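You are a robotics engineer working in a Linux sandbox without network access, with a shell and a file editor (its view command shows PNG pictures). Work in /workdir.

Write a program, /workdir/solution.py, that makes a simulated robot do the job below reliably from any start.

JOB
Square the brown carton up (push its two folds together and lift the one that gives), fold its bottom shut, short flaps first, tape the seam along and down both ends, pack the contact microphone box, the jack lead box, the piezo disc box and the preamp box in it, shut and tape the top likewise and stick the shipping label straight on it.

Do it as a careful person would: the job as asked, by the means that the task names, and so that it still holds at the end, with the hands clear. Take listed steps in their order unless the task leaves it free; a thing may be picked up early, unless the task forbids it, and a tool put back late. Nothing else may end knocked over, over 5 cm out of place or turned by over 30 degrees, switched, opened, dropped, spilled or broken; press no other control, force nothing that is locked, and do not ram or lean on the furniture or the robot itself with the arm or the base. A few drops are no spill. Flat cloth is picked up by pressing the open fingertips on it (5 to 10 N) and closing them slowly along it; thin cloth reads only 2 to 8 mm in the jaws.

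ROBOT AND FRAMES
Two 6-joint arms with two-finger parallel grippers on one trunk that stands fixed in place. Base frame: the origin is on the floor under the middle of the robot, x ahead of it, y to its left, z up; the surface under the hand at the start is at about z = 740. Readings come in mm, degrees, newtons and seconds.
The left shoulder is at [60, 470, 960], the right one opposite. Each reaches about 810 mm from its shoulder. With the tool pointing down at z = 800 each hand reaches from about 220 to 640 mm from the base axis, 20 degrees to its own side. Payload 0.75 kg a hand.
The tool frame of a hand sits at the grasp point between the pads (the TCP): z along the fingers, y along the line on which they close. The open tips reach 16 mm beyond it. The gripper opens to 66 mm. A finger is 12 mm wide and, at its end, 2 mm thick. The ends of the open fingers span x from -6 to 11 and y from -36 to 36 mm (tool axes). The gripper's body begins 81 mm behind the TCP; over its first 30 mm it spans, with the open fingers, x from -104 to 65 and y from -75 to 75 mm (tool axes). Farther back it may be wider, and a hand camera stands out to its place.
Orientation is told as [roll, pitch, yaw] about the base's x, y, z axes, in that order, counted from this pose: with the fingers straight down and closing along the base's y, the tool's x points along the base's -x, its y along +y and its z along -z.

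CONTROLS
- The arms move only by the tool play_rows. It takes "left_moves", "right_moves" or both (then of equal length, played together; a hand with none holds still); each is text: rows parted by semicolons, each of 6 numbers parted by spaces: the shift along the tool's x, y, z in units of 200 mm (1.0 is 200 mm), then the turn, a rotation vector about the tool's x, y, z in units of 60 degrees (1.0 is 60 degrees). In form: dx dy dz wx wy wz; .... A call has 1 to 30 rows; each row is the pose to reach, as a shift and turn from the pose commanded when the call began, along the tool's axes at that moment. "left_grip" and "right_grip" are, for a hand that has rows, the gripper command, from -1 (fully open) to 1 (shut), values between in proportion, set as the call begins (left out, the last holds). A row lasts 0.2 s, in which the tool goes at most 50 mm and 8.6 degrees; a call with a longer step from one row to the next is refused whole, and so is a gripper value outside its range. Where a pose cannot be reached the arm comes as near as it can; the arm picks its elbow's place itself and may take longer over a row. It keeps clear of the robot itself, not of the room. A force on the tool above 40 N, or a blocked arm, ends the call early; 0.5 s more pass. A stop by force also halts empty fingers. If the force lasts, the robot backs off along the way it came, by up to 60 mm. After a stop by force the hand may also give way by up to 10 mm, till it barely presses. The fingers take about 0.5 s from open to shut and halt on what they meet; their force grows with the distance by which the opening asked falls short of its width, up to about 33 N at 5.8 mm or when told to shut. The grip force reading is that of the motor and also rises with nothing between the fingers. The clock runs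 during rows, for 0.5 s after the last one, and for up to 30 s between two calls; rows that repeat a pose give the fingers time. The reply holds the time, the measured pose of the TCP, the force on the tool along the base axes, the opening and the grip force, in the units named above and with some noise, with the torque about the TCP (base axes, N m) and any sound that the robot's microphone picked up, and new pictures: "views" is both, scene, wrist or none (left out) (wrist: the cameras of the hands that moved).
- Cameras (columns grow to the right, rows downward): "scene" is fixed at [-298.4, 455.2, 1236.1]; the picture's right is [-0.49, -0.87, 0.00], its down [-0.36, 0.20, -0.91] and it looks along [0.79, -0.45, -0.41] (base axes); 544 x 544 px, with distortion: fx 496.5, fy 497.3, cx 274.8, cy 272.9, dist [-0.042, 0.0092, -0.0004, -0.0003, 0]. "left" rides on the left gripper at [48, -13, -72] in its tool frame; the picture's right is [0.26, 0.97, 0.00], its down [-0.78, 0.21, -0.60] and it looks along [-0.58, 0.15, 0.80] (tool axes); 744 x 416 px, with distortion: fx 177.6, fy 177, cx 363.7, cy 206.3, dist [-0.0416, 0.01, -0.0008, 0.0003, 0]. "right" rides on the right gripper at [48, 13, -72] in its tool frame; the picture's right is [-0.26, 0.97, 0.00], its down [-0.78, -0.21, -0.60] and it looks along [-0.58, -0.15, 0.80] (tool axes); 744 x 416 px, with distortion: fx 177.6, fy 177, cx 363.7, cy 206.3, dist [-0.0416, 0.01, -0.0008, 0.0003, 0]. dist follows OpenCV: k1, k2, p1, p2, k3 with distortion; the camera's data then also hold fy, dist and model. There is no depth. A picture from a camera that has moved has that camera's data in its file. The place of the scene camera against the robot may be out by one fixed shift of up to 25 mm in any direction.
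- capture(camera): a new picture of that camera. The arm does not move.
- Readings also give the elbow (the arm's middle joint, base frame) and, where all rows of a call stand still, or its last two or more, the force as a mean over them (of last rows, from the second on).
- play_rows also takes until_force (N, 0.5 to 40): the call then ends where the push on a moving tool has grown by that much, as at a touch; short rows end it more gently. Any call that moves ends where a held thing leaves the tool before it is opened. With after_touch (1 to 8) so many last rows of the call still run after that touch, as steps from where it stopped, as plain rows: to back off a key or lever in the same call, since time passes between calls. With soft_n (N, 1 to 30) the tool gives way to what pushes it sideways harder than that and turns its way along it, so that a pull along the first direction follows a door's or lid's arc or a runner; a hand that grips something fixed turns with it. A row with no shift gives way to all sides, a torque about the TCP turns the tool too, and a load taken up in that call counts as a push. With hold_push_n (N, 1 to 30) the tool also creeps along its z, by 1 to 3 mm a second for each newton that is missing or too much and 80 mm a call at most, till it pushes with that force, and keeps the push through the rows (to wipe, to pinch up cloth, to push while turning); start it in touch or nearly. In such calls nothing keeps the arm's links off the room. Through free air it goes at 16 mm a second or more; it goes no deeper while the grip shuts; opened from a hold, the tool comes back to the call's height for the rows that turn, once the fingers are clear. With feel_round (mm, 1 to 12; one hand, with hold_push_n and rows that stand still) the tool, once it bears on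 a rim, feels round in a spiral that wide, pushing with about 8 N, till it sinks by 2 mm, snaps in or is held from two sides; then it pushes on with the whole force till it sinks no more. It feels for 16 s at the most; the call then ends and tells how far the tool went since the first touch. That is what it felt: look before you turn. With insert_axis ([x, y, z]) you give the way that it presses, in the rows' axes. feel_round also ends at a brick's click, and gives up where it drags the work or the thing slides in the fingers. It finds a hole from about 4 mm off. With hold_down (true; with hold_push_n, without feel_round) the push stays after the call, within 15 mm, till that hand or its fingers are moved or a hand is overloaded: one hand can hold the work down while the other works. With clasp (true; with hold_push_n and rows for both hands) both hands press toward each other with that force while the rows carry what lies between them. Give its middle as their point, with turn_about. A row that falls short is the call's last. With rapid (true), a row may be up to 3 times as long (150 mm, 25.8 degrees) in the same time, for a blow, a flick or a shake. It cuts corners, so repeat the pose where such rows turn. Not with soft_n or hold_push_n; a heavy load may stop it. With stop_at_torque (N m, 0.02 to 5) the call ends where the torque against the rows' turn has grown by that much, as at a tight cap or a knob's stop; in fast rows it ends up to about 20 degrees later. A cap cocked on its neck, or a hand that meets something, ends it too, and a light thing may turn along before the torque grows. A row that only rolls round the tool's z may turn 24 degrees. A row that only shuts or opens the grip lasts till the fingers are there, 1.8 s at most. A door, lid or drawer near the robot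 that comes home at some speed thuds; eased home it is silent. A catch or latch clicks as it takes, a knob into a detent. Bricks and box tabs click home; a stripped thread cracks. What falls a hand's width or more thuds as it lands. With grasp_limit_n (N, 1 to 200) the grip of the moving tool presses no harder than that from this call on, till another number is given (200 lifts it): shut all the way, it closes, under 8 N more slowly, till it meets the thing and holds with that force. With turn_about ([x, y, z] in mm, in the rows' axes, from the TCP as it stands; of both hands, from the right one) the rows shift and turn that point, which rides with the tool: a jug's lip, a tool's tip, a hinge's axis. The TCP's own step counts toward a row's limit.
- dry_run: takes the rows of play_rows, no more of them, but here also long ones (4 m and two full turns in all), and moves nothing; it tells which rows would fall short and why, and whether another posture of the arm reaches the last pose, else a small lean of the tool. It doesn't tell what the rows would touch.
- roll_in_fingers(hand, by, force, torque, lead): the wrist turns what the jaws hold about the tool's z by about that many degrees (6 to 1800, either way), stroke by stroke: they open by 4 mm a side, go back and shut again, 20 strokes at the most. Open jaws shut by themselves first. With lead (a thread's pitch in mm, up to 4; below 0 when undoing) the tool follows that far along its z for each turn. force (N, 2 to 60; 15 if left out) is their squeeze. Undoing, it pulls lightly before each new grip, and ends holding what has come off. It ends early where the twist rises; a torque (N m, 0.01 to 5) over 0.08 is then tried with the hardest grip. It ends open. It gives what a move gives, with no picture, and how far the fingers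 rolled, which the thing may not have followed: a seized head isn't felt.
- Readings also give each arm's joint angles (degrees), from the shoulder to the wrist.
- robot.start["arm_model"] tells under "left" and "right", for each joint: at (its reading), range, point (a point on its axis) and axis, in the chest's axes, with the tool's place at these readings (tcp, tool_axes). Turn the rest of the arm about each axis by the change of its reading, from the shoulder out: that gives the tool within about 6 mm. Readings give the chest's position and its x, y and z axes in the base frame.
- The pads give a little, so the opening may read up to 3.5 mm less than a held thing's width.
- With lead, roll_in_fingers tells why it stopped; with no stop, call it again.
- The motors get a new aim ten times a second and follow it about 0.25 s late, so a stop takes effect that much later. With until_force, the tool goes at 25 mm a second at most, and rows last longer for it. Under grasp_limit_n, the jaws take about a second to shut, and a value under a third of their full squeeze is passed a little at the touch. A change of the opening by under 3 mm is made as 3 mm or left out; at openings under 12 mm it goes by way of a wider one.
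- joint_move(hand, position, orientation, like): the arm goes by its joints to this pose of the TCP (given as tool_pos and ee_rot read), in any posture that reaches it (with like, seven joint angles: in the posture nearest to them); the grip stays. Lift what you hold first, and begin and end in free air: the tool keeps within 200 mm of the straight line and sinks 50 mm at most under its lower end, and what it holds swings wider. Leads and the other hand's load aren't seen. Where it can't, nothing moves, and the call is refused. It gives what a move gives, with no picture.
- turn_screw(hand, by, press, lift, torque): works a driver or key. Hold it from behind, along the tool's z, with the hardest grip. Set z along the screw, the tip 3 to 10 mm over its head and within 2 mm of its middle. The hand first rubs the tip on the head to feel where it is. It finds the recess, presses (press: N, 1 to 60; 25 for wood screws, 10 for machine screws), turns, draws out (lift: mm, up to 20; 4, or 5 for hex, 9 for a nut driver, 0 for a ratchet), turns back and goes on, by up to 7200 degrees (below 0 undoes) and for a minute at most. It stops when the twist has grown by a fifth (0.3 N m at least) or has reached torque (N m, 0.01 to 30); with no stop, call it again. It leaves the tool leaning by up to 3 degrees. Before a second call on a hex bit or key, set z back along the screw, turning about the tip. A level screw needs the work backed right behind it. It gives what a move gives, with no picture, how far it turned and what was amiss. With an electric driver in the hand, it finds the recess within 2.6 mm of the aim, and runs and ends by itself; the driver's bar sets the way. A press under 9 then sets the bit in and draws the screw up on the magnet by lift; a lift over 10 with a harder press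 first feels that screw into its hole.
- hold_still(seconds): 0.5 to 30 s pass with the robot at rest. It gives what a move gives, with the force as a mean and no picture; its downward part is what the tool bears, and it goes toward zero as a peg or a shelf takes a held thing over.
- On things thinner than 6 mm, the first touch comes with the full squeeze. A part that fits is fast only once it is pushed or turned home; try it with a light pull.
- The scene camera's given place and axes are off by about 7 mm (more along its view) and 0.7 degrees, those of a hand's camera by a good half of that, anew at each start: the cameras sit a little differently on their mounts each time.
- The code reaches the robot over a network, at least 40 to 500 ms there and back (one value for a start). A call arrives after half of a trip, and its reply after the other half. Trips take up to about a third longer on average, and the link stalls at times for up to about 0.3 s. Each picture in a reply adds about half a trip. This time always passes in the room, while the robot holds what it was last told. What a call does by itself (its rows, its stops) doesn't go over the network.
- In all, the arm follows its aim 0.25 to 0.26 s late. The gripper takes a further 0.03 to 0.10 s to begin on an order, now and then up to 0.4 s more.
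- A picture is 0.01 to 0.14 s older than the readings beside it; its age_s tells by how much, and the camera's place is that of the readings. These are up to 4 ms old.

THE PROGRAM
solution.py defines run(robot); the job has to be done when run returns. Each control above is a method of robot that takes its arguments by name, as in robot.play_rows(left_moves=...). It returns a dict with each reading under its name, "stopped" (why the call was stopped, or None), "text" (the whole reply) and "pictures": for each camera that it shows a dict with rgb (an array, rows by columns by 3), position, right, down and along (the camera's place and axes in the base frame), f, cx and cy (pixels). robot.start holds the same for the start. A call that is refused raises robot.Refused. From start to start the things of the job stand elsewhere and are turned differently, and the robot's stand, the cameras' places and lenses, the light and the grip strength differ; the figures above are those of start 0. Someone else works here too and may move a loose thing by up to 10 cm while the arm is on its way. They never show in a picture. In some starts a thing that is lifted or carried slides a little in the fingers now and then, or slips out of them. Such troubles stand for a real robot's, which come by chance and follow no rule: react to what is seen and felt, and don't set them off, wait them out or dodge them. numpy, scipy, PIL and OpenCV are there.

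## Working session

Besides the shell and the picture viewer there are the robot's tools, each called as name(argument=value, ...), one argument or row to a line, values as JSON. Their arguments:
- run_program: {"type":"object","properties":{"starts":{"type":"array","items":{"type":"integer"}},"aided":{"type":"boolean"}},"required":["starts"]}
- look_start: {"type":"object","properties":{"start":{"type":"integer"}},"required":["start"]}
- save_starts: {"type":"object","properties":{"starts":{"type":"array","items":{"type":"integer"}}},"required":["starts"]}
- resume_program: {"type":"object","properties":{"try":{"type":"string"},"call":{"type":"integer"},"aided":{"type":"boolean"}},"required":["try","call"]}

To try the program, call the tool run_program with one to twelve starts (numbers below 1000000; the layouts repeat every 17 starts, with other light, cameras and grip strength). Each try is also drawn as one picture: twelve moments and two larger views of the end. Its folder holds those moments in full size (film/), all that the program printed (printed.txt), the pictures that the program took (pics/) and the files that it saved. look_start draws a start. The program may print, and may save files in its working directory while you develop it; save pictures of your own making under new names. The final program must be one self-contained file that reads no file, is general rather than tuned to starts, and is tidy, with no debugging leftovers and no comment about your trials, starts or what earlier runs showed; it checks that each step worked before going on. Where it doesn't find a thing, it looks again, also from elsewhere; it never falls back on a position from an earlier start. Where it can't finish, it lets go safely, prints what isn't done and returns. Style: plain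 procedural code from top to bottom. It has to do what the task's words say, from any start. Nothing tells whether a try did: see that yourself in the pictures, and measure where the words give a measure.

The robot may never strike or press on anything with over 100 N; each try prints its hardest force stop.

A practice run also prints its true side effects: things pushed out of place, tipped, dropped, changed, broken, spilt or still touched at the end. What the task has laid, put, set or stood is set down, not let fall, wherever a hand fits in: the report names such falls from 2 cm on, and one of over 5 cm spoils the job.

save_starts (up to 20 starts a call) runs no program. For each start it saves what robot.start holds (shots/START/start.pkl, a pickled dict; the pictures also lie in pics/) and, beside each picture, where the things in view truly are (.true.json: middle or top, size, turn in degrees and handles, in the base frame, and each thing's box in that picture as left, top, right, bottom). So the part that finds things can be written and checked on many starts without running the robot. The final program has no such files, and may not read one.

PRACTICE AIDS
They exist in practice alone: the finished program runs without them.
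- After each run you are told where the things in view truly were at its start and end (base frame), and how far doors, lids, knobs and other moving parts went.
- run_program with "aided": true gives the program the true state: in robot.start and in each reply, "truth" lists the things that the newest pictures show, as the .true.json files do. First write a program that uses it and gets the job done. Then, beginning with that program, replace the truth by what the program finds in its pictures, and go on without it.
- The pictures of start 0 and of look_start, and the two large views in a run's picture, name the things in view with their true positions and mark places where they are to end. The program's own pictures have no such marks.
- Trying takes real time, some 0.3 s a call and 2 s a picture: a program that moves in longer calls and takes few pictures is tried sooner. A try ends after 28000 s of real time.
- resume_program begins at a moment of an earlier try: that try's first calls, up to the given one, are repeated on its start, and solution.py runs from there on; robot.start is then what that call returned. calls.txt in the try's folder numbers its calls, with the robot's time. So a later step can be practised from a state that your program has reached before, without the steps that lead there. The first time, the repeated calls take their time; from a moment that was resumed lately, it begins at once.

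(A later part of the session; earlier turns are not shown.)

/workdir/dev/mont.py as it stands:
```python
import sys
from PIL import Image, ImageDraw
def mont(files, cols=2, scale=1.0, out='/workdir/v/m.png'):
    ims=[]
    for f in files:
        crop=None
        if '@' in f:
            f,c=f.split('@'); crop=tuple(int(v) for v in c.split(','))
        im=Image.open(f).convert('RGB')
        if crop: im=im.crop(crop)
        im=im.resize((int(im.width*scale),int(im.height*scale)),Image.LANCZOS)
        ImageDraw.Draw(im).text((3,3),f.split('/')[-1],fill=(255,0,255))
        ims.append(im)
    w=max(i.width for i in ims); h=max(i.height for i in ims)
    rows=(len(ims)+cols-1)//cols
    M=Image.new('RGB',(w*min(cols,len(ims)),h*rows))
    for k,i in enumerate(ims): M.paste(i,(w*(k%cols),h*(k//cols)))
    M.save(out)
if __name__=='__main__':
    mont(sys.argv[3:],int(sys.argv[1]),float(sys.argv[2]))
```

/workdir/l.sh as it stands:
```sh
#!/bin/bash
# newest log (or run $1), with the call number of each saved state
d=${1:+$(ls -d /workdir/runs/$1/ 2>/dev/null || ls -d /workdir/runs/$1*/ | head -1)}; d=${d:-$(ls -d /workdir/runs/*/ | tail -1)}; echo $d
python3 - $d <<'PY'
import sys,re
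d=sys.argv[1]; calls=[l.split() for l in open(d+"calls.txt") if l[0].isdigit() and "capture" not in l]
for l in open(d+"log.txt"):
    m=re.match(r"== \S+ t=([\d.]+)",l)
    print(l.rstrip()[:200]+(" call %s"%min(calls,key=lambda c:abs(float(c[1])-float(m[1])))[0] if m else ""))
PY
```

View /workdir/runs/099_start45/film.png

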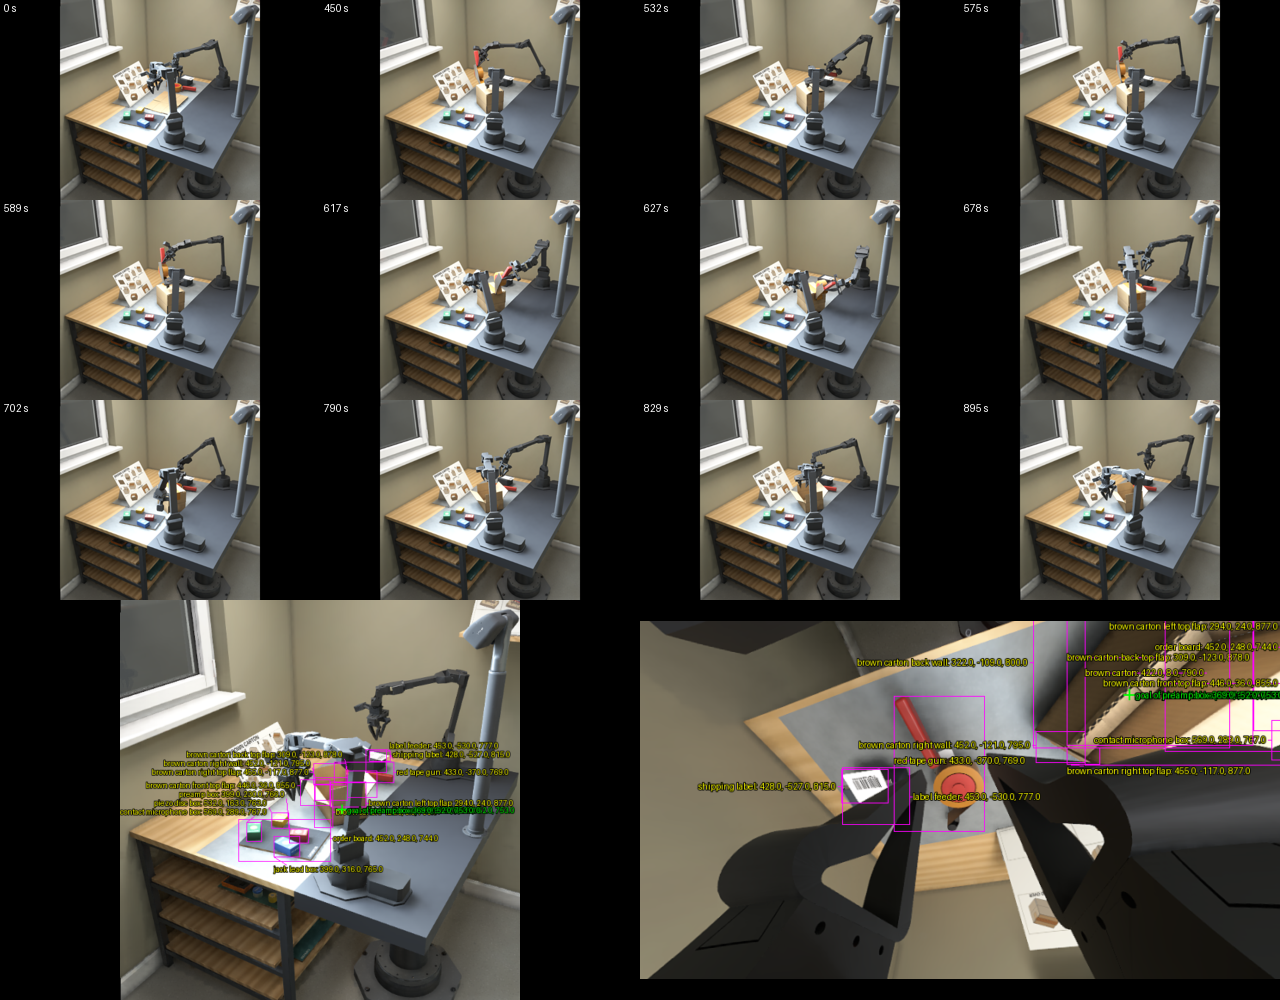

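```bash
cd /workdir && cat src/5see.py; python3 dev/mont.py 1 1.0 runs/099_start45/see_109_car.jpg
```

```text
# ---------------------------------------------------------------- seeing

HUES = {"carton": [(36, 16, 0.16, 1)], "gun": [(0, 13, 0.3, 1), (29, 10, 0.58, 1), (27, 14, 0.13, 0.4)],
        "contact microphone box": [(148, 28, 0.2, 1)], "jack lead box": [(212, 22, 0.27, 1)],
        "piezo disc box": [(53, 11, 0.42, 1)], "preamp box": [(357, 16, 0.2, 1)]}
OPPONENTS = V((0.12, 0.2, 0.06), (1, -1, 0), (0.5, 0.5, -1))


def ramp(x, low, high):
    return np.clip((x - low) / (high - low), 0, 1)


def likeness(name, rgb):
    """From 0 to 1, how much each pixel of a picture has the thing's colour."""
    hue, saturation, value = np.moveaxis(cv2.cvtColor(rgb.astype(np.float32), cv2.COLOR_RGB2HSV), -1, 0)
    if name == "label":
        return ramp(value, 130, 200) * ramp(saturation, 0.25, 0.13)
    saturation = saturation * (1 + ramp(value, 225, 250))
    shades = [weight * ramp(np.abs(wrap(hue - middle)), 1.4 * width, 0.8 * width) * ramp(saturation, 0.7 * least, 1.3 * least)
              for middle, width, least, weight in HUES[name]]
    return ramp(value, 12, 35) * np.max(shades, axis=0)


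def eye(view):
    """The calibrated place and axes of the camera that took a view."""
    c = view["camera"]
    p, R = fk(c, view["arms"][c][0] + S["offset"][c]) if c in HANDS else (ZERO, np.eye(3))
    place, axes = S["seat"][c]
    return p + R @ (place + S["mount"][c][:3]), R @ axes @ spin(S["mount"][c][3:])


def project(view, points):
    p, R = eye(view)
    local = (points - p) @ R
    x, y = np.moveaxis(np.clip(local[..., :2] / np.maximum(local[..., 2:], 1e-3), -3, 3), -1, 0)
    (k1, k2, p1, p2, k3), r2, K = view["dist"], x * x + y * y, view["lens"]
    gain = 1 + r2 * (k1 + r2 * (k2 + r2 * k3))
    return np.stack([K[0, 2] + K[0, 0] * (x * gain + 2 * p1 * x * y + p2 * (r2 + 2 * x * x)),
                     K[1, 2] + K[1, 1] * (y * gain + 2 * p2 * x * y + p1 * (r2 + 2 * y * y))], axis=-1)


def rays(view, pixels):
    flat = cv2.undistortPoints(pixels.reshape(-1, 1, 2).astype(float), view["lens"], view["dist"])[:, 0]
    ways = np.c_[flat, np.ones(len(flat))] @ eye(view)[1].T
    return ways / np.linalg.norm(ways, axis=1)[:, None]


def sample(image, pixels, outside=0):
    return cv2.remap(image, pixels.astype(np.float32), None, cv2.INTER_LINEAR, borderValue=outside)


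def cast(origin, ways, solids):
    """How far each ray goes before it meets one of the solids."""
    normals, offsets, firsts = solids
    slope = ways @ normals.T + 1e-12
    t = (offsets - normals @ origin) / slope
    enter = np.maximum.reduceat(np.where(slope < 0, t, -1e9), firsts, axis=1)
    leave = np.minimum.reduceat(np.where(slope > 0, t, 1e9), firsts, axis=1)
    return np.where((enter < leave) & (enter > 0), enter, 1e4).min(axis=1)


def mask(view):
    """Note how far each pixel of a view sees before the robot is in the way; gives the pixels that see the table."""
    size = view["rgb"].shape
    grid = np.mgrid[1.5:size[0]:4, 1.5:size[1]:4][::-1].transpose(1, 2, 0)
    origin, ways, body, parts = eye(view)[0], rays(view, grid), [], FIXTURES[1:]
    for h, (angles, width) in view["arms"].items():
        parts += finger_parts(fk(h, angles + S["offset"][h]), width)
        if h != view["camera"]:
            body += list(balls(h, angles + S["offset"][h], width)[2 * len(FINGER_BALLS):] - np.r_[origin, -5])
    body = np.array(body)
    along = ways @ body[:, :3].T
    meets = (along > 0) & (np.sum(body[:, :3] ** 2, axis=1) - along ** 2 < body[:, 3] ** 2)
    free = np.minimum(np.where(meets, along, 1e4).min(axis=1), cast(origin, ways, planes(parts)))
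    view["free"] = cv2.resize(cv2.erode(free.reshape(grid.shape[:2]), np.ones((3, 3))), size[1::-1],
                              interpolation=cv2.INTER_NEAREST).astype(np.float32)
    return grid.reshape(-1, 2)[cast(origin, ways, planes(FIXTURES[:1])) < free]


def snap(camera):
    """A picture, white-balanced on the grey mat, with what it takes to place its camera."""
    reply = S["robot"].capture(camera=camera)
    picture = reply["pictures"][camera]
    if camera not in S["seat"]:
        p, R = reading(camera) if camera in HANDS else (ZERO, np.eye(3))
        S["seat"][camera] = (R.T @ (picture["position"] - p),
                             R.T @ np.column_stack([picture["right"], picture["down"], picture["along"]]))
    view = dict(camera=camera, arms={h: (motors(h), opening(h)) for h in HANDS},
                rgb=np.array(picture["rgb"], np.float32), dist=np.array(picture.get("dist", np.zeros(5)), float),
                lens=V((picture["f"], 0, picture["cx"]), (0, picture.get("fy", picture["f"]), picture["cy"]), (0, 0, 1)))
    columns, rows = mask(view).astype(int).T
    colours = view["rgb"][rows, columns]
    grey = colours[(np.ptp(colours, axis=1) < 0.27 * colours.max(axis=1)) & (colours.max(axis=1) < 240)
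                   & (colours.min(axis=1) > 70) & (colours[:, 2] > 0.87 * colours[:, 0])]
    S["cast"].setdefault(camera, [np.ones((1, 3))]).append(grey / grey.mean(axis=1, keepdims=True))
    view["rgb"] /= np.median(np.vstack(S["cast"][camera][:12]), axis=0)
    view["free"] *= camera not in S["blind"]
    keep_shot(camera, reply)  #dbg
    return view


def contour(name, view, alone=False):
    """The edge points of a thing that a view shows as the border of a coloured face.

    Gives their numbers, their pixels, the way out of the face, and whether the thing ends there.
    """
    parts, origin = parts_of(name, WORLD[name]), eye(view)[0]
    points = edge_points(parts)
    ways = np.vstack([shape["ways"] @ R.T for shape, p, R in parts])
    normals = np.vstack([shape["normals"][shape["faces"]] @ R.T for shape, p, R in parts])
    distance = np.linalg.norm(points - origin, axis=1)
    sight = (points - origin) / distance[:, None]
    shown = (np.sum(normals * sight[:, None], axis=2) < 0) & np.vstack([shape["broad"][shape["faces"]] for shape, p, R in parts])
    pixels = project(view, points)
    if alone:
        clear = cast(origin, sight, planes(parts)) > distance - 3
    else:
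        clear = np.minimum(cast(origin, sight, obstacles(props=False)), sample(view["free"], pixels[None])[0]) > distance - 3
    ids = np.flatnonzero((shown.sum(axis=1) == 1) & clear)
    if not len(ids):
        return ids, pixels[ids], pixels[ids], clear[ids]
    pixels, outward = pixels[ids], normals[ids, shown[ids, 0].astype(int)]
    out = (project(view, points[ids] + ways[ids]) - pixels) @ V((0, 1), (-1, 0))
    out *= (np.sign(np.sum(out * (project(view, points[ids] + outward) - pixels), axis=1)) / (np.linalg.norm(out, axis=1) + 1e-9))[:, None]
    inside, outside = (cast(origin, rays(view, pixels + k * out), planes(parts)) < distance[ids] + 400 for k in (-3, 4))
    return ids[inside], pixels[inside], out[inside], ~outside[inside]


def edges_near(name, view, pixels, out, scale, span=10):
    """Across each contour point: where colour edges lie (in steps of `scale` pixels) and how well they suit."""
    across = np.arange(-span - 3, span + 4) * scale
    image = cv2.GaussianBlur(view["rgb"], (0, 0), 0.5 * scale)
    lines = pixels[:, None] + across[:, None] * out[:, None]
    beside = (out @ V((0, 1), (-1, 0)))[:, None] * 1.5 * scale
    colours = sum(sample(image, lines + k * beside) for k in (-1, 0, 1)) / 3
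    like, shades = likeness(name, colours), colours @ OPPONENTS.T
    step = np.linalg.norm(shades[:, 2:] - shades[:, :-2], axis=2)
    before, here, after = step[:, 1:-3], step[:, 2:-2], step[:, 3:-1]
    inside, outside = np.maximum(like[:, :-6], like[:, 1:-5]), np.minimum(like[:, 5:-1], like[:, 6:])
    seen = sample(view["free"], lines) > 150
    suit = (here > before) * (here >= after) * here / (here + 15) * inside * (1 - 0.65 * outside) * seen[:, :-6] * seen[:, 6:]
    return np.arange(-span, span + 1) + np.clip(0.5 * (after - before) / (2 * here - after - before + 1e-6), -0.5, 0.5), suit


def refine(names, views, unknowns, scales):
    """Fit unknowns, each (holder, key, spread), so that the things' edges lie on those in the views."""
    spreads, total = V(*[spread for holder, key, spread in unknowns]), np.zeros(len(unknowns))
    for scale in scales:
        seen = [(name, view, *contour(name, view)[:3]) for name in names for view in views]
        seen = [entry for entry in seen if len(entry[2])]
        if not seen:
            return

        def across():
            points = {name: edge_points(parts_of(name, WORLD[name])) for name in names}
            return np.concatenate([np.sum((project(view, points[name][ids]) - pixels) * out, axis=1)
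                                   for name, view, ids, pixels, out in seen]) / scale

        slopes = []
        for holder, key, spread in unknowns:
            holder[key] += 0.01 * spread
            slopes.append(across() / 0.01)
            holder[key] -= 0.01 * spread
        J, change = np.transpose(slopes), np.zeros(len(unknowns))
        places, suit = map(np.vstack, zip(*[edges_near(name, view, pixels, out, scale) for name, view, ids, pixels, out in seen]))
        for width in (4.5, 3.5, 2.6, 2, 1.5, 1.2, 1.2):
            weights = suit * np.exp(-0.5 * ((places - (J @ change)[:, None]) / width) ** 2)
            weights /= (weights.sum(axis=1, keepdims=True) + 0.25) * 2 * width ** 2
            change = np.linalg.solve((J.T * weights.sum(axis=1)) @ J + np.eye(len(unknowns)),
                                     J.T @ np.sum(weights * places, axis=1) - total)
        total += change
        for (holder, key, spread), amount in zip(unknowns, change * spreads):
            holder[key] += amount


def matches(name, views, scale=1):
    """For each point of a thing's visible outline, whether it lies on a suitable edge. Glare on a box's top tells nothing."""
    found, heights = [], edge_points(parts_of(name, WORLD[name]))[:, 2]
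    for view in views:
        ids, pixels, out, ends = contour(name, view)
        if ends.any():
            good = edges_near(name, view, pixels, out, scale, 2)[1].max(axis=1) > 0.15
            white = likeness("label", sample(view["rgb"], (pixels - 3 * out)[None]))[0] > 0.5
            found += list(good[ends & (good | ~(white & (heights[ids] > heights.mean() + 6) & (name in BOXES)))])
    return np.array(found)


def support(name, views):
    found = matches(name, views)
    return found.sum() / (len(found) + 6)


def try_angles(flap, views):
    """Find how far a flap has sprung back toward upright. Its present angle stays unless another suits the views clearly better."""
    c, scores = WORLD["carton"], {}
    for angle in (c[flap], *np.arange(min(c[flap], 0) - 8, max(c[flap], 0) + 9, 8)):
        c[flap] = angle
        scores.setdefault(angle, np.sum(matches("carton", views, 2) - 0.7) + (0 if scores else 4))
    c[flap] = max(scores, key=scores.get)


def search(name, views, radius, turns):
    """The places (x, y, phi) round a thing's present one where its outline best parts its colour from the rest."""
    thing, step = WORLD[name], max(radius / 22, 5)
    shifts = np.mgrid[-radius:radius + 1:step, -radius:radius + 1:step, 0:1].reshape(3, -1).T
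    maps = [cv2.GaussianBlur(np.where(view["free"] > 300, likeness(name, view["rgb"]), 0).astype(np.float32), (0, 0), 1.5)
            for view in views]
    first, found = thing["phi"], []
    for turn in turns:
        thing["phi"] = first + turn
        points, score = edge_points(parts_of(name, thing)), np.zeros(len(shifts))
        for view, like in zip(views, maps):
            origin = eye(view)[0]
            ids, pixels, out, ends = contour(name, view, alone=True)
            if ends.any():
                pick = np.flatnonzero(ends)[::1 + ends.sum() // 60]
                moved = points[ids[pick]] + shifts[:, None]
                margin = out[pick] * (1.4 * step * view["lens"][0, 0] / np.linalg.norm(moved - origin, axis=2))[..., None]
                pixels = project(view, moved)
                seen = sample(view["free"], pixels + margin) > 300
                score += np.mean(seen * (sample(like, pixels - margin) - sample(like, pixels + margin)), axis=1)
        found += [(score[i], V(thing["x"], thing["y"], thing["phi"]) + shifts[i]) for i in np.argsort(-score)[:30]]
    thing["phi"], best = first, []
    for score, place in sorted(found, key=lambda entry: -entry[0]):
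        if all(norm(place - other_place) > 25 for other_place in best):
            best.append(place)
    return best[:3]
```

View /workdir/runs/099_start45/see_109_car.jpg

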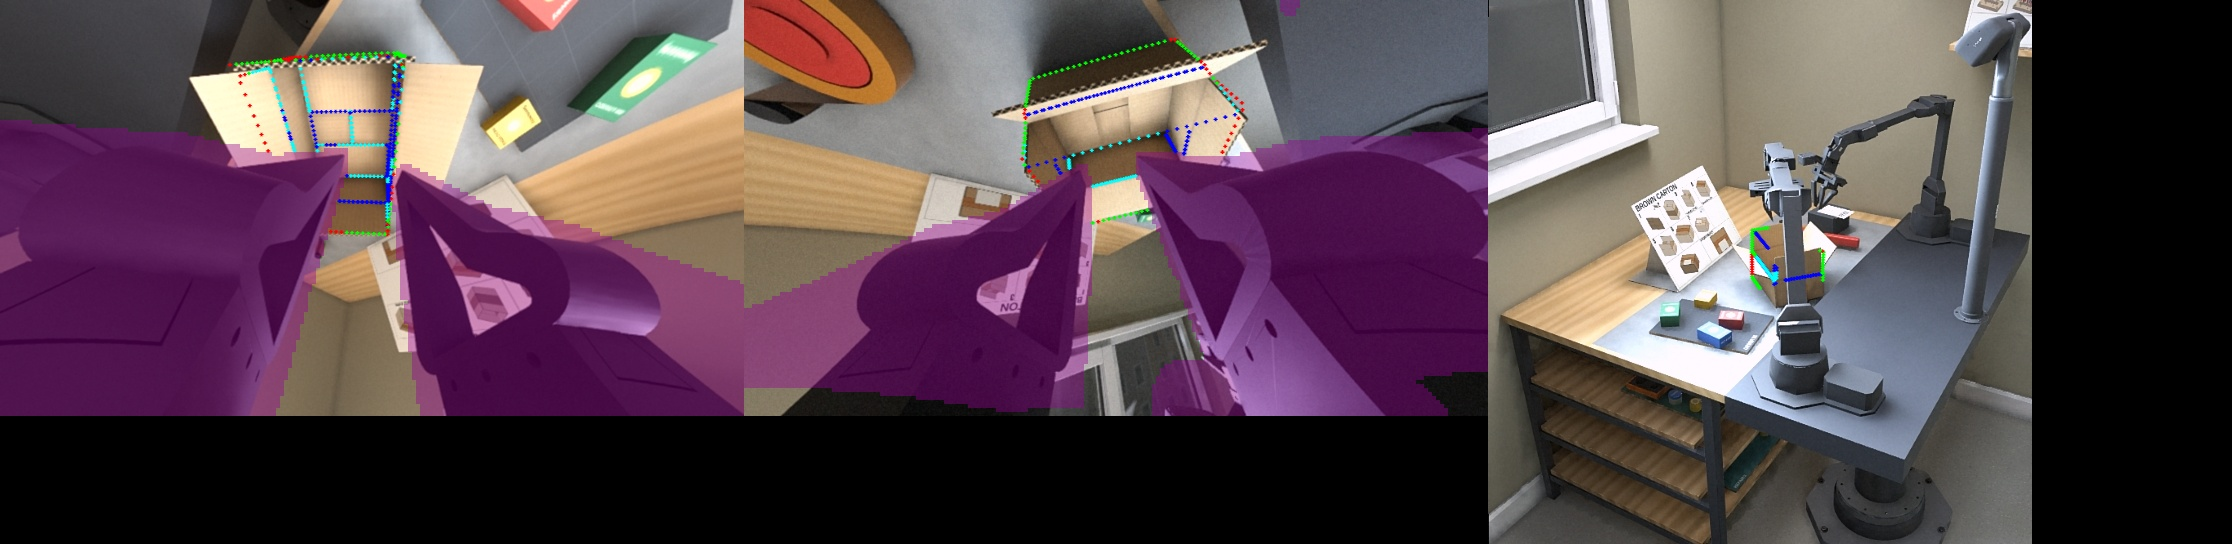

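```bash
cd /workdir && ./l.sh 099_start45 | cut -c1-220 | sed -n 38,62p; for s in 29 34 35 36 37 40 44 46 50; do echo "--- $s"; ./l.sh 099_start$s | grep -E "^long|^behind|-142 -50 -40|-120 -12 -30" | cut -c1-150 | head -8; done
```

```text
== s4 t=310.2 call 128
room 54
  see#58 carton 0.90 [385,-44,867] phi 142 th 87 -8/103/-2/101 || [380,-45,864] yaw -38 tilt 90 phi 142 th 87 b -7/99/-1/99 t 0/?/1/?
     late [('l', -6)]
long t=356.0 | l [356,-22,932] off [1,4,-1] F [2,-2,10] w 66.0 | r [320,-166,977] off [1,-1,-2] F [7,5,-1] w 66.0
  see#60 carton 0.81 [382,-44,867] phi 144 th 91 90/92/90/92 || [376,-43,864] yaw -36 tilt 90 phi 144 th 92 b 90/92/90/91 t 3/-1/?/?
== shut t=356.0 call 158
  see#62 gun 0.91 [400,-387,771] phi 10
tilt 4 -1 slack 14
  see#64 gun 0.92 [401,-386,770] phi 9 tilt 0 || err [7, 3, 1] yaw -1 tilt 0
gun t=379.6 | r [402,-386,763] off [-1,0,-1] F [1,-1,3] w 22.1
   !! 383.8 stopped in row 15 (right hand): the held thing left the tool; the commanded pose is now the measured one
  DROPPED gun
  see#66 gun 0.90* [372,-448,772] phi 9
tilt 2 1 slack 13
  see#68 gun 0.79 [373,-448,771] phi 10 tilt 0 || err [6, 3, 2] yaw -0 tilt 0
   !! 410.9 stopped in row 2 (right hand): the force on the tool passed its limit at 40 N (the readings are from after the stop); the commande
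gun t=412.4 | r [384,-430,773] off [1,-2,0] F [1,0,-2] w 22.1
  see#70 gun 0.69* [-10,1,-5] phi -2 tilt 25 || err [7, 3, 4] yaw -14 tilt 25
== gun t=416.5 call 190
  see#71 carton 0.75 [381,-46,867] phi 144 th 91 90/92/90/92 || [377,-46,864] yaw -36 tilt 90 phi 144 th 92 b 79/92/80/91 t ?/-1/?/?
  see#73 gun 0.73* [-0,1,-3] phi 0 tilt 90 || err [4, 2, -2] yaw 37 tilt 90
cant 0 grasp [-8.8 -1.7 -8. ] [114.4  36.6 130.7]
  -142 -50 -40 read [-142,-1,-51] F [-2,1,-1] w 21.8 true [-139,-3,-49] lean -40 tip -0 c [4,-2] L[1,-3,-10]
  see#74 carton 0.76 [381,-46,867] phi 144 th 90 90/92/90/92 || [377,-45,864] yaw -36 tilt 90 phi 145 th 92 b 78/92/78/91 t ?/-1/?/?
--- 29
long t=344.3 | l [354,-11,933] off [2,3,1] F [4,-6,14] w 65.9 | r [319,-154,976] off [0,3,-1] F [6,4,-1] w 65.9
  -142 -50 -40 read [-143,0,-48] F [-1,1,-1] w 21.8 true [-141,6,-48] lean -39 tip -1 c [2,2] L[-2,-5,0]
  -120 -12 -30 read [-109,1,-11] F [-15,12,-5] w 22.7 true [-120,5,-22] lean -24 tip -0 c [1,0] L[-2,-3,-1]
behind t=440.5 | l [410,34,931] off [1,-2,3] F [6,-3,24] w 65.6
long t=1024.5 | l [354,-16,858] off [-1,1,1] F [2,-2,11] w 66.0 | r [307,-158,901] off [-1,0,-1] F [5,5,-4] w 65.7
  -142 -50 -40 read [-140,-4,-54] F [7,-7,-1] w 21.8 true [-138,2,-53] lean -39 tip -0 c [3,1] L[-2,0,-2]
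  -120 -12 -30 read [-114,1,-11] F [-13,8,-9] w 22.4 true [-121,4,-18] lean -26 tip -0 c [2,1] L[-1,-1,-2] r
behind t=1117.5 | l [407,20,857] off [1,-2,5] F [0,0,24] w 66.0
--- 34
long t=342.0 | l [354,-20,931] off [0,4,0] F [1,-2,10] w 66.0 | r [313,-162,975] off [-1,3,-2] F [6,6,-2] w 65.4
  -142 -50 -40 read [-140,0,-51] F [-2,1,-1] w 22.0 true [-141,3,-50] lean -40 tip -3 c [-1,-3] L[-2,-2,0]
  -120 -12 -30 read [-103,0,-9] F [-16,14,-3] w 23.6 true [-123,4,-21] lean -23 tip -4 c [-2,-5] L[-3,-3,0] r
behind t=434.8 | l [410,28,930] off [-1,-3,3] F [1,-1,22] w 66.0
long t=895.3 | l [355,-18,858] off [-1,1,2] F [1,-3,10] w 66.0 | r [311,-159,901] off [0,1,0] F [5,5,-4] w 66.0
  -142 -50 -40 read [-141,-2,-53] F [9,-10,-2] w 22.0 true [-142,0,-54] lean -39 tip -1 c [0,-2] L[-2,0,-1]
  -120 -12 -30 read [-104,0,-10] F [-14,11,-7] w 23.6 true [-123,1,-23] lean -23 tip -2 c [1,-3] L[-3,-1,-1] r
behind t=988.1 | l [410,22,855] off [1,-3,4] F [1,1,22] w 66.0
--- 35
long t=290.2 | l [353,-17,929] off [1,2,-2] F [4,-8,11] w 65.8 | r [319,-163,976] off [-1,1,-2] F [6,6,-1] w 66.1
  -142 -50 -40 read [-140,-1,-48] F [-2,1,-1] w 21.8 true [-142,9,-49] lean -39 tip -7 c [-2,3] L[-2,-5,3]
  -120 -12 -30 read [-108,1,-10] F [-15,10,-6] w 22.9 true [-125,7,-23] lean -23 tip -7 c [-2,-2] L[-2,0,3] r
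behind t=374.1 | l [411,26,928] off [0,-2,1] F [0,0,20] w 65.8
long t=874.0 | l [356,-14,854] off [-2,3,-2] F [2,-3,8] w 66.1 | r [308,-156,902] off [1,1,0] F [6,6,-2] w 66.1
  -142 -50 -40 read [-139,-3,-56] F [4,-5,-3] w 21.8 true [-141,7,-56] lean -39 tip -3 c [0,4] L[-4,-1,2]
  -120 -12 -30 read [-106,3,-9] F [-14,11,-6] w 22.9 true [-122,10,-22] lean -23 tip -4 c [0,4] L[-4,0,2] r
behind t=948.8 | l [413,19,854] off [-1,-3,2] F [6,-3,23] w 65.8
--- 36
long t=341.8 | l [349,-10,931] off [1,3,-2] F [4,-6,13] w 65.8 | r [319,-160,976] off [2,-5,-2] F [5,4,-2] w 65.8
  -142 -50 -40 read [-142,1,-49] F [3,-3,-1] w 21.8 true [-139,10,-48] lean -39 tip -0 c [3,6] L[-1,-5,2]
  -120 -12 -30 read [-112,1,-11] F [-18,12,-4] w 22.4 true [-118,8,-16] lean -26 tip -0 c [3,5] L[-1,-4,1] r
behind t=428.3 | l [400,31,929] off [-1,-1,2] F [-4,3,22] w 66.1
long t=961.0 | l [355,-19,857] off [-1,1,1] F [2,-7,10] w 65.8 | r [311,-160,899] off [1,1,-3] F [4,6,-4] w 66.1
  -142 -50 -40 read [-141,-2,-50] F [8,-7,-1] w 21.8 true [-138,8,-45] lean -40 tip -0 c [4,7] L[-2,-1,0]
  -120 -12 -30 read [-113,0,-11] F [-14,8,-8] w 22.4 true [-118,7,-15] lean -26 tip -1 c [5,8] L[-3,-2,0] r
behind t=1046.0 | l [407,17,855] off [0,-2,3] F [-1,1,23] w 65.8
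--- 37
long t=295.7 | l [355,-16,933] off [0,2,1] F [2,-5,12] w 66.0 | r [316,-161,975] off [0,0,-2] F [6,5,-2] w 66.0
  -142 -50 -40 read [-142,0,-55] F [-1,1,0] w 21.8 true [-142,8,-55] lean -39 tip -4 c [2,4] L[-2,-3,-1]
  -120 -12 -30 read [-107,0,-11] F [-16,12,-5] w 22.4 true [-120,5,-21] lean -24 tip -4 c [2,4] L[-2,-3,0] r
behind t=382.0 | l [408,23,930] off [-2,-4,3] F [6,-3,24] w 66.0
long t=864.0 | l [358,-18,858] off [0,1,2] F [-1,0,11] w 66.0 | r [310,-160,899] off [0,-1,-3] F [5,6,-4] w 66.0
  -142 -50 -40 read [-142,-2,-56] F [7,-9,-3] w 21.8 true [-142,5,-55] lean -39 tip 0 c [4,3] L[-1,-1,-3]
  -120 -12 -30 read [-108,1,-12] F [-15,12,-6] w 22.4 true [-118,5,-20] lean -25 tip -0 c [4,3] L[-1,-1,-2]
behind t=942.4 | l [410,20,856] off [2,-3,5] F [2,-2,24] w 66.0
--- 40
long t=336.3 | l [356,-18,934] off [0,2,2] F [2,-2,11] w 65.9 | r [313,-159,975] off [0,1,-2] F [6,5,-4] w 65.5
  -142 -50 -40 read [-141,0,-50] F [0,0,-1] w 21.8 true [-143,1,-49] lean -39 tip -3 c [-1,0] L[-2,-2,-2]
  -120 -12 -30 read [-100,0,-10] F [-14,13,-3] w 23.7 true [-120,0,-25] lean -22 tip -3 c [-1,0] L[-2,-2,-2] r
behind t=435.7 | l [407,28,931] off [-2,-2,5] F [0,0,22] w 65.9
--- 44
long t=363.4 | l [352,-13,932] off [-1,0,0] F [4,-5,13] w 65.5 | r [312,-155,975] off [0,1,-2] F [4,6,-3] w 65.5
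  -142 -50 -40 read [-141,-1,-50] F [-1,0,-1] w 21.8 true [-141,-2,-49] lean -40 tip 0 c [-1,-2] L[-2,-2,0]
  -120 -12 -30 read [-111,1,-12] F [-15,13,-5] w 22.8 true [-124,0,-20] lean -25 tip 0 c [-1,-2] L[-3,-3,0] r
behind t=460.3 | l [407,27,930] off [-1,-3,3] F [-5,5,22] w 65.8
long t=1048.8 | l [353,-18,858] off [0,1,2] F [0,1,17] w 66.0 | r [310,-158,902] off [0,-1,0] F [5,6,-3] w 65.8
  -142 -50 -40 read [-141,-2,-56] F [8,-8,-1] w 21.8 true [-141,0,-55] lean -40 tip 0 c [0,-4] L[-1,-1,-2]
  -120 -12 -30 read [-112,0,-10] F [-13,9,-9] w 22.8 true [-122,-4,-18] lean -26 tip 1 c [0,-3] L[-1,0,-2] r
behind t=1140.5 | l [407,24,857] off [3,-2,5] F [6,-4,23] w 66.0
--- 46
long t=323.5 | l [355,-9,932] off [-1,5,1] F [2,-3,10] w 65.9 | r [310,-150,976] off [-2,3,-1] F [5,6,-1] w 65.9
  -142 -50 -40 read [-140,-3,-53] F [3,-3,-3] w 21.8 true [-139,-2,-51] lean -40 tip -2 c [2,1] L[-5,-3,0]
  -120 -12 -30 read [-102,-1,-9] F [-10,6,-6] w 23.9 true [-118,0,-23] lean -23 tip -3 c [2,-7] L[-3,5,0] r
behind t=411.1 | l [410,35,929] off [-1,-3,2] F [2,-1,22] w 65.7
  -142 -50 -40 read [-139,-2,-50] F [0,0,-1] w 21.8 true [-137,0,-49] lean -39 tip -3 c [2,1] L[-2,1,-1] snap
  -120 -12 -30 read [-104,1,-9] F [-15,13,-3] w 23.5 true [-120,3,-23] lean -22 tip -5 c [2,1] L[-2,1,-1] r
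behind t=598.2 | l [414,33,929] off [2,-1,3] F [5,-2,22] w 65.7
  -142 -50 -40 read [-145,0,-49] F [1,-2,-1] w 21.8 true [-143,4,-46] lean -39 tip -2 c [2,1] L[-1,0,-1] snap
--- 50
long t=323.9 | l [360,-17,932] off [0,4,-1] F [4,-8,12] w 66.0 | r [316,-161,977] off [0,2,-2] F [6,5,-2] w 66.0
  -142 -50 -40 read [-141,-2,-48] F [-1,1,0] w 21.8 true [-138,-3,-51] lean -39 tip -3 c [3,-4] L[-3,-5,1]
  -120 -12 -30 read [-108,2,-10] F [-16,15,-5] w 23.1 true [-122,-1,-24] lean -23 tip -3 c [2,-12] L[-3,1,1] r
behind t=423.2 | l [412,19,929] off [-2,-3,1] F [-1,1,21] w 66.0
long t=989.8 | l [357,-18,857] off [-1,0,0] F [0,1,14] w 65.6 | r [309,-158,899] off [0,-1,-3] F [5,5,-4] w 65.8
  -142 -50 -40 read [-143,-2,-55] F [1,-2,-1] w 21.8 true [-141,-1,-56] lean -39 tip -2 c [1,-5] L[-1,-1,0]
  -120 -12 -30 read [-106,2,-10] F [-12,13,-6] w 23.5 true [-120,-1,-26] lean -23 tip -1 c [2,-4] L[-2,-1,0] r
behind t=1085.6 | l [414,22,855] off [2,-2,3] F [5,-3,23] w 65.8
```

```bash
cd /workdir && cat src/dbg.py | sed -n 1,210p; cat dev/rep.py; cat r.sh
```

```text
# ---------------------------------------------------------------- dev only
import json, pickle, glob, os, time


def log(s):
    with open("log.txt", "a") as f:
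        f.write(s + "\n" * bool(s))


def after_call(rows):
    rep = S["last"]
    S["news"] = S.get("news", "") + " ".join(l for l in rep["text"].splitlines() if l.startswith("heard"))
    extra = [l for l in rep["text"].split("\n") if not l.startswith(("time_s", "left_", "right_", "chest", "truth", "picture", "scene", "heard: rip", "heard: snap")) and "joints allow" not in l]
    extra = [l for l in extra if l and not l.startswith(("stops so far", "hardest press"))]
    if extra:
        log("   !! %.1f " % rep["time_s"] + " / ".join(extra)[:130])


def show(tag="", hands=HANDS):
    r = S["last"]
    s = "%s t=%.1f" % (tag, r["time_s"])
    for h in hands:
        p = where(h)[0]
        s += " | %s %s off %s F %s w %.1f" % (h[0], np.round(p).astype(int).tolist(), np.round(p - aim(h)[0]).astype(int).tolist(), np.round(r[h + "_ft_force"]).astype(int).tolist(), r[h + "_grip_width"])
    log(s.replace(", ", ","))


def keep_shot(camera, r):
    S.setdefault("shots", []).append(dict(cam=camera, pic=r["pictures"][camera], motors={h: motors(h) for h in HANDS}, width={h: opening(h) for h in HANDS}, truth=r.get("truth"), t=S["last"]["time_s"], world={k: dict(v) for k, v in WORLD.items()}))


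def overlay(view, names, zoom=1):
    im = np.clip(view["rgb"], 0, 255)
    im = np.where((view["free"] < 300)[..., None], 0.6 * im + V(60, 0, 60), im).astype(np.uint8)
    im = cv2.resize(im, None, fx=zoom, fy=zoom, interpolation=cv2.INTER_CUBIC)
    for name in names:
        ids, pixels, out, ends = contour(name, view)
        if len(ids):
            good = edges_near(name, view, pixels, out, 1, 2)[1].max(axis=1) > 0.15
            for p, e, g in zip(pixels, ends, good):
                cv2.circle(im, tuple(int(round(v)) for v in ((p + 0.5) * zoom - 0.5) * 16), 14 + 6 * zoom, ((0, 255, 0) if g else (255, 0, 0)) if e else ((0, 255, 255) if g else (0, 0, 255)), -1, cv2.LINE_AA, 4)
    return im


def sheet(images, cols, path):
    h, w = max(i.shape[0] for i in images), max(i.shape[1] for i in images)
    M = np.zeros((h * -(-len(images) // cols), w * min(cols, len(images)), 3), np.uint8)
    for k, im in enumerate(images):
        M[h * (k // cols):h * (k // cols) + im.shape[0], w * (k % cols):w * (k % cols) + im.shape[1]] = im
    cv2.imwrite(path, M[..., ::-1])


TRUE_NAMES = {"gun": "red tape gun", "label": "shipping label"}


def true_carton(T):
    W = {k.replace("brown carton", "").strip(): v for k, v in T.items() if k.startswith("brown carton")}
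    s = ""
    for a, b in (("", "back wall"), ("left wall", "right wall")):
        if a in W and b in W:
            s = "%s" % np.round((V(*W[a]["centre"]) + W[b]["centre"]) / 2).astype(int).tolist()
    if "" in W: s += " yaw %.0f tilt %.0f" % (W[""]["yaw"], W[""]["tilt"])
    if "left wall" in W and "right wall" in W: s += " phi %.0f" % bearing(V(*W["left wall"]["centre"]) - W["right wall"]["centre"])
    th = [W[k]["now"] for k in ("left wall", "right wall") if k in W]
    s += " th %s" % ("%.0f" % th[0] if th else "?")
    for end in ("bottom", "top"):
        s += " %s " % end[0] + "/".join("%.0f" % W[k]["now"] if k in W else "?" for k in ("%s %s flap" % (side, end) for side in ("back", "left", "front", "right")))
    return s.replace(", ", ",")


def truth_now(n):
    return {t["name"]: t for shot in S.get("shots", [])[-n:] for t in shot["truth"] or []}


def report(name, views, share, tries):
    T, t = truth_now(len(views)), WORLD[name]
    s = "  see#%d %s %.2f%s [%.0f,%.0f,%.0f] phi %.0f" % (len(S["shots"]), name[:6], share, "*" * (tries > 1), t["x"], t["y"], t["z"], t["phi"])
    if name == "carton":
        s += " th %.0f " % t["theta"] + "/".join("%.0f" % t["upper%d" % i] for i in range(4)) + " || " + true_carton(T)
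    elif TRUE_NAMES.get(name, name) in T:
        tr = T[TRUE_NAMES.get(name, name)]
        p, R = pose_of(t)
        s += " tilt %.0f || err %s yaw %.0f tilt %s" % (np.degrees(np.arccos(R[2, 2])), np.round(p + R @ V(45, 17.5, 0) * (name == "gun") - tr["centre"]).astype(int).tolist(), wrap(t["phi"] - tr["yaw"] - 90 * (name != "gun"), 180), tr["tilt"])
    log(s)
    if name == "carton" or share < 0.7 or S.get("draw"):
        sheet([overlay(v, [name]) for v in views[-3:]], 3, "see_%03d_%s.jpg" % (len(S["shots"]), name[:3]))


def true_roller(tag, top, u, cam="scene"):
    r = S["robot"].capture(camera=cam); T = {t["name"]: t for t in r.get("truth") or []}
    p, R = where("right"); C = np.column_stack([u, np.cross(u, EZ), EZ])
    s = "  %s read %s F %s w %.1f" % (tag, (C.T @ (p + R @ S["contact"]["right"] - top)).round().astype(int).tolist(), (C.T @ S["last"]["right_ft_force"]).round().astype(int).tolist(), opening("right"))
    if "red tape gun" in T:
        g, hd = V(*T["red tape gun"]["centre"]), V(*T["red tape gun"]["handles"][0])
        a = unit(g - hd); z = R @ S["grasp"]["right"][1][:, 2]; z = unit(z - a * (z @ a)); x = spin(-9.94 * z) @ a
        s += " true %s lean %.0f tip %.0f" % ((C.T @ (g + 141.5 * x - 50.5 * np.cross(z, x) - top)).round().astype(int).tolist(), np.degrees(np.arctan2(-x @ u, -x[2])), np.degrees(np.arcsin(z[2])))
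    for k, o in (("brown carton left wall", 106.75 * u), ("brown carton", -76.75 * C[:, 1])):
        if k in T: s += " c %s" % (C.T @ (T[k]["centre"] - o - top))[:2].round().astype(int).tolist(); break
    s += " L%s" % (C.T @ lag("left")).round().astype(int).tolist()
    if S.get("joints"): s += " q%s e%s way%s" % (S["q"]["right"].round().astype(int).tolist(), (motors("right") + S["offset"]["right"] - S["q"]["right"]).round(1).tolist(), S["way"]["right"].round().astype(int).tolist())
    log(s.replace(", ", ",") + " " + S.pop("news", "").replace("heard: ", "").replace("rip, ", "r").replace("rip", "r"))


def save_state(tag):
    state = {k: v for k, v in S.items() if k not in ("robot", "shots", "last")}; state["saved"] = S["last"]["time_s"]
    while os.path.exists("state_%s.pkl" % tag): tag += "+"
    pickle.dump((state, WORLD), open("state_%s.pkl" % tag, "wb"))
    log("== %s t=%.1f" % (tag, S["last"]["time_s"]))


def load_state(robot, run, tag):
    state, world = pickle.load(open("/workdir/runs/%s/state_%s.pkl" % (run, tag), "rb"))
    S.update(state, robot=robot, last=robot.start, shots=[])
    assert abs(state.get("saved", robot.start["time_s"]) - robot.start["time_s"]) < 0.25, state["saved"]
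    WORLD.update(world); S.setdefault("grasp", {}); WORLD["carton"].setdefault("sway", 0)
    if int(run[:3]) <= 60: S["props"][0] = (LEAFLET, S["props"][0][1] - 335 * EX, np.eye(3))
    if int(run[:3]) <= 60: WORLD["gun"].update(zip("xy", pose_of(WORLD["gun"])[0] - pose_of(WORLD["gun"])[1] @ V(80.5, 24.8, 0)))


def dump_shots():
    shots = S.get("shots", [])
    for shot in shots:
        if shot["pic"] is not None and shot["pic"]["rgb"].ndim == 3:
            shot["pic"] = dict(shot["pic"], rgb=cv2.imencode(".png", shot["pic"]["rgb"])[1].ravel())
    pickle.dump(shots, open("shots.pkl", "wb"))


def guarded(job):
    import traceback
    try:
        job()
    except Exception:
        log(" | ".join(l.strip() for l in traceback.format_exc().splitlines()[-12:] if "~~" not in l and "^^" not in l and "File" not in l)[-400:])
    dump_shots()




def why(paths, width, *but):
    names = ["table", "slab", "baseL", "baseR"] + ["prop%d" % i for i in range(len(S["props"]))] + ["wall"]
    names += ["%s%d" % (n[:6], i) for n in WORLD if n not in but for i in range(len(parts_of(n, WORLD[n])))]
    solids, out = planes(FIXTURES + things_about(*but)), []
    for h, path in paths.items():
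        plan = trace(h, path)
        if not plan:
            out.append("%s unreachable" % h); continue
        g, k, b = min((gaps(balls(h, q, width)[i:i + 1], solids).min(), k, i) for k, q in enumerate(plan) for i in range(2 * len(FINGER_BALLS), len(balls(h, q, width))))
        ball = balls(h, plan[k], width)[b:b + 1]
        out.append("%s %.0f %s step %d/%d ball %d at %s" % (h[0], g, names[gaps(ball, solids).argmin()], k, len(plan), b - 2 * len(FINGER_BALLS), ball[0, :3].round().astype(int).tolist()))
    log("  room " + " | ".join(out))


def peek(tag, cams=("scene", "right")):
    views = [snap(c) for c in cams]
    show(tag); log("     " + true_carton(truth_now(len(cams))))
    S.setdefault("peeks", []).append(np.hstack([cv2.resize(np.clip(v["rgb"], 0, 255).astype(np.uint8)[(slice(150, 400), slice(100, 400)) if v["camera"] == "scene" else (slice(0, 416), slice(122, 622))], (360, 300)) for v in views]))
    cv2.putText(S["peeks"][-1], tag, (3, 14), 0, 0.5, (255, 255, 0), 1)
    sheet(S["peeks"][-12:], 4 // len(cams), "peek.jpg")


def ends_peek():
    top, u, v = carton_top()
    turn_to({"right": (top - 108 * u - 40 * EZ, 200, 75, 35), "left": (top + 108 * u - 40 * EZ, 200, 0, 40)})
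    ends_draw({h: snap(h) for h in HANDS})


def ends_draw(views):
    top, u, v = carton_top()
    ims = []
    for h, s in (("right", -1), ("left", 1)):
        view = views[h]
        a, z = np.meshgrid(np.arange(-90, 90, 0.5), np.arange(10, -110, -0.5))
        ims.append(np.clip(sample(view["rgb"], project(view, top + s * 108.5 * u + a[..., None] * v * -s + z[..., None] * EZ)) * 1.3, 0, 255).astype(np.uint8))
        a, b = np.meshgrid(np.arange(-125, 125, 0.7), np.arange(84, -84, -0.7))
        ims.append(np.clip(sample(view["rgb"], project(view, top + 2 * EZ - a[..., None] * u + b[..., None] * v)), 0, 255).astype(np.uint8))
    S.setdefault("ends", []).extend(ims)
    sheet(S["ends"], 4, "ends.jpg")


def true_label():
    T = {t["name"]: t for c in ("scene", "left") for t in S["robot"].capture(camera=c).get("truth") or []}
    if "shipping label" in T and "brown carton left wall" in T:
        t = T["shipping label"]; top, u, v = carton_top()
        u = heading(wrap(T["brown carton"]["yaw"] - bearing(u), 180) + bearing(u)) if "brown carton" in T else u
        d = V(*t["centre"]) - T["brown carton left wall"]["centre"] + 106.75 * u
        log("   label along %.0f across %.0f yaw %.0f tilt %s z %s" % (d @ u, d @ np.cross(u, EZ), wrap(t["yaw"] + 90 - bearing(u), 180), t["tilt"], t["foot_top_z"]))


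def load_any(robot):
    best = None
    S["last"] = robot.start
    for f in sorted(glob.glob("/workdir/runs/*/state_*.pkl"))[::-1]:
        if int(f.split("/")[3][:3]) < 75: continue
        state, world = pickle.load(open(f, "rb"))
        d = abs(state["saved"] - robot.start["time_s"]) + sum(np.abs(state["q"][h] - state["offset"][h] - motors(h)).sum() for h in HANDS) / 100
        if best is None or d < best[0] - 1e-9: best = (d, f, state, world)
    S.update(best[2], robot=robot, last=robot.start, shots=[]); WORLD.update(best[3])
    upgrade(WORLD["carton"]); S.setdefault("blind", [])
    if "origin" not in best[2]: S["origin"], S["holding"] = {}, {h: None for h in HANDS}
    S["origin"] = {k: v for k, v in S["origin"].items() if isinstance(v[0][0], tuple)}
    S["origin"] = {k: (v[0], v[1] if np.ndim(v[1]) else V(*v[0][0][0][:2] - V(4, 0), v[1])) for k, v in S["origin"].items()}
    log("loaded %s %.2f" % (best[1][14:], best[0]))
    return best[1].split("state_")[1][:-4]


def upgrade(c):
    if "lower" in c: c.update(flaps("lower", *(c["lower"] + c.get("sway", 0) * V(1, 0, -1, 0)))); del c["lower"]
    return c
"""Replay saved shots through snap()."""
import glob, sys, os
os.chdir('/workdir')
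for f in sorted(glob.glob('src/[1-9]*.py')) + ['src/dbg.py']: exec(compile(open(f).read(), f, 'exec'))
np.set_printoptions(precision=1, suppress=True, linewidth=200)
def to_rpy(R): return Rotation.from_matrix(R @ DOWNWARD).as_euler("xyz", degrees=True)
def reply_of(shot):
    r = dict(time_s=shot.get('t', 0), pictures={shot['cam']: shot['pic']}, truth=shot['truth'])
    for h in HANDS:
        p, R = fk(h, shot['motors'][h])
        r.update({h + "_tool_pos": p, h + "_ee_rot": to_rpy(R), h + "_joint angles": np.insert(shot['motors'][h], 2, 0), h + "_grip_width": shot['width'][h]})
    return r
class Replay:
    def __init__(s, shots): s.start = reply_of(shots[0])
    def capture(s, camera):
        S['last'] = reply_of(s.shot); return dict(pictures=S['last']['pictures'], truth=s.shot['truth'])
def view_of(shot):
    S['robot'].shot = shot
    return snap(shot['cam'])
def load_shots(path):
    shots = pickle.load(open(path, 'rb'))
    for x in shots:
        if x['pic']['rgb'].ndim == 1: x['pic']['rgb'] = cv2.imdecode(x['pic']['rgb'], -1)
    begin(Replay(shots)); return shots
def truths(shots):
    return {t['name']: t for s in shots for t in s['truth'] or []}
def calib(shots, views):
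    c = WORLD["carton"] = dict(x=450, y=-20, z=0, phi=90, theta=2, tilt=0, lower=0, upper0=0, upper1=0, upper2=0, upper3=0)
    c['x'], c['y'], c['phi'] = search("carton", views[:1], 200, range(-20, 21, 10))[0]
    unk = [(c,'x',15),(c,'y',15),(c,'phi',5)]
    refine(["carton"], views[:1], unk, (3,2,1))
    unk += [(S['offset'][h], i, sp) for h in HANDS for i, sp in enumerate((1,.5,.5,3,2,3))] + [(S['mount'][h], i, sp) for h in HANDS for i, sp in enumerate((4,4,4,.3,.3,.3))] + [(S['mount']['scene'], i, sp) for i, sp in enumerate((12,12,12,.7,.7,.7))]
    refine(["carton"], views[:1]+views[3:], unk, (6,4,3,2))
    for v in views: mask(v)
    refine(["carton"], views[:1]+views[3:], unk, (1,1,1))
    return unk
def crop(view, name, half=70, zoom=3):
    im = overlay(view, [name], zoom); u = project(view, edge_points(parts_of(name, WORLD[name]))).mean(0)
    return cv2.getRectSubPix(im, (2*half*zoom, 2*half*zoom), tuple(float(v) for v in u*zoom))

def load_run(run):
    shots = load_shots("runs/%s/shots.pkl" % run)
    state, world = pickle.load(open(max(glob.glob("runs/%s/state_*.pkl" % run), key=os.path.getmtime), "rb"))
    for k in ("offset", "mount", "seat", "cast", "props"): S[k] = state[k]
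    return shots
def set_world(shot):
    WORLD.clear(); WORLD.update({k: dict(v) for k, v in shot["world"].items()}); upgrade(WORLD["carton"])
def carton_truth(shots):
    """middle, phi of the long walls, theta"""
    W = {k.replace("brown carton", "").strip(): v for k, v in truths(shots).items() if k.startswith("brown carton")}
    for a, b in (("", "back wall"), ("left wall", "right wall")):
        if a in W and b in W: return (V(*W[a]["centre"]) + W[b]["centre"]) / 2, W[""]["yaw"] % 180 if "" in W else np.nan
report = lambda *a: None
#!/bin/bash
# ./r.sh 'python statements' [dev files] -> builds a solution that loads whichever saved state fits the resumed moment (its name is in `tag`)
cd /workdir; python3 -c 'import sys; print("JOBTEXT = %r" % sys.argv[1])' "$1" > dev/fr.py; shift; ./mk.sh "$@" fr.py fb.py
```

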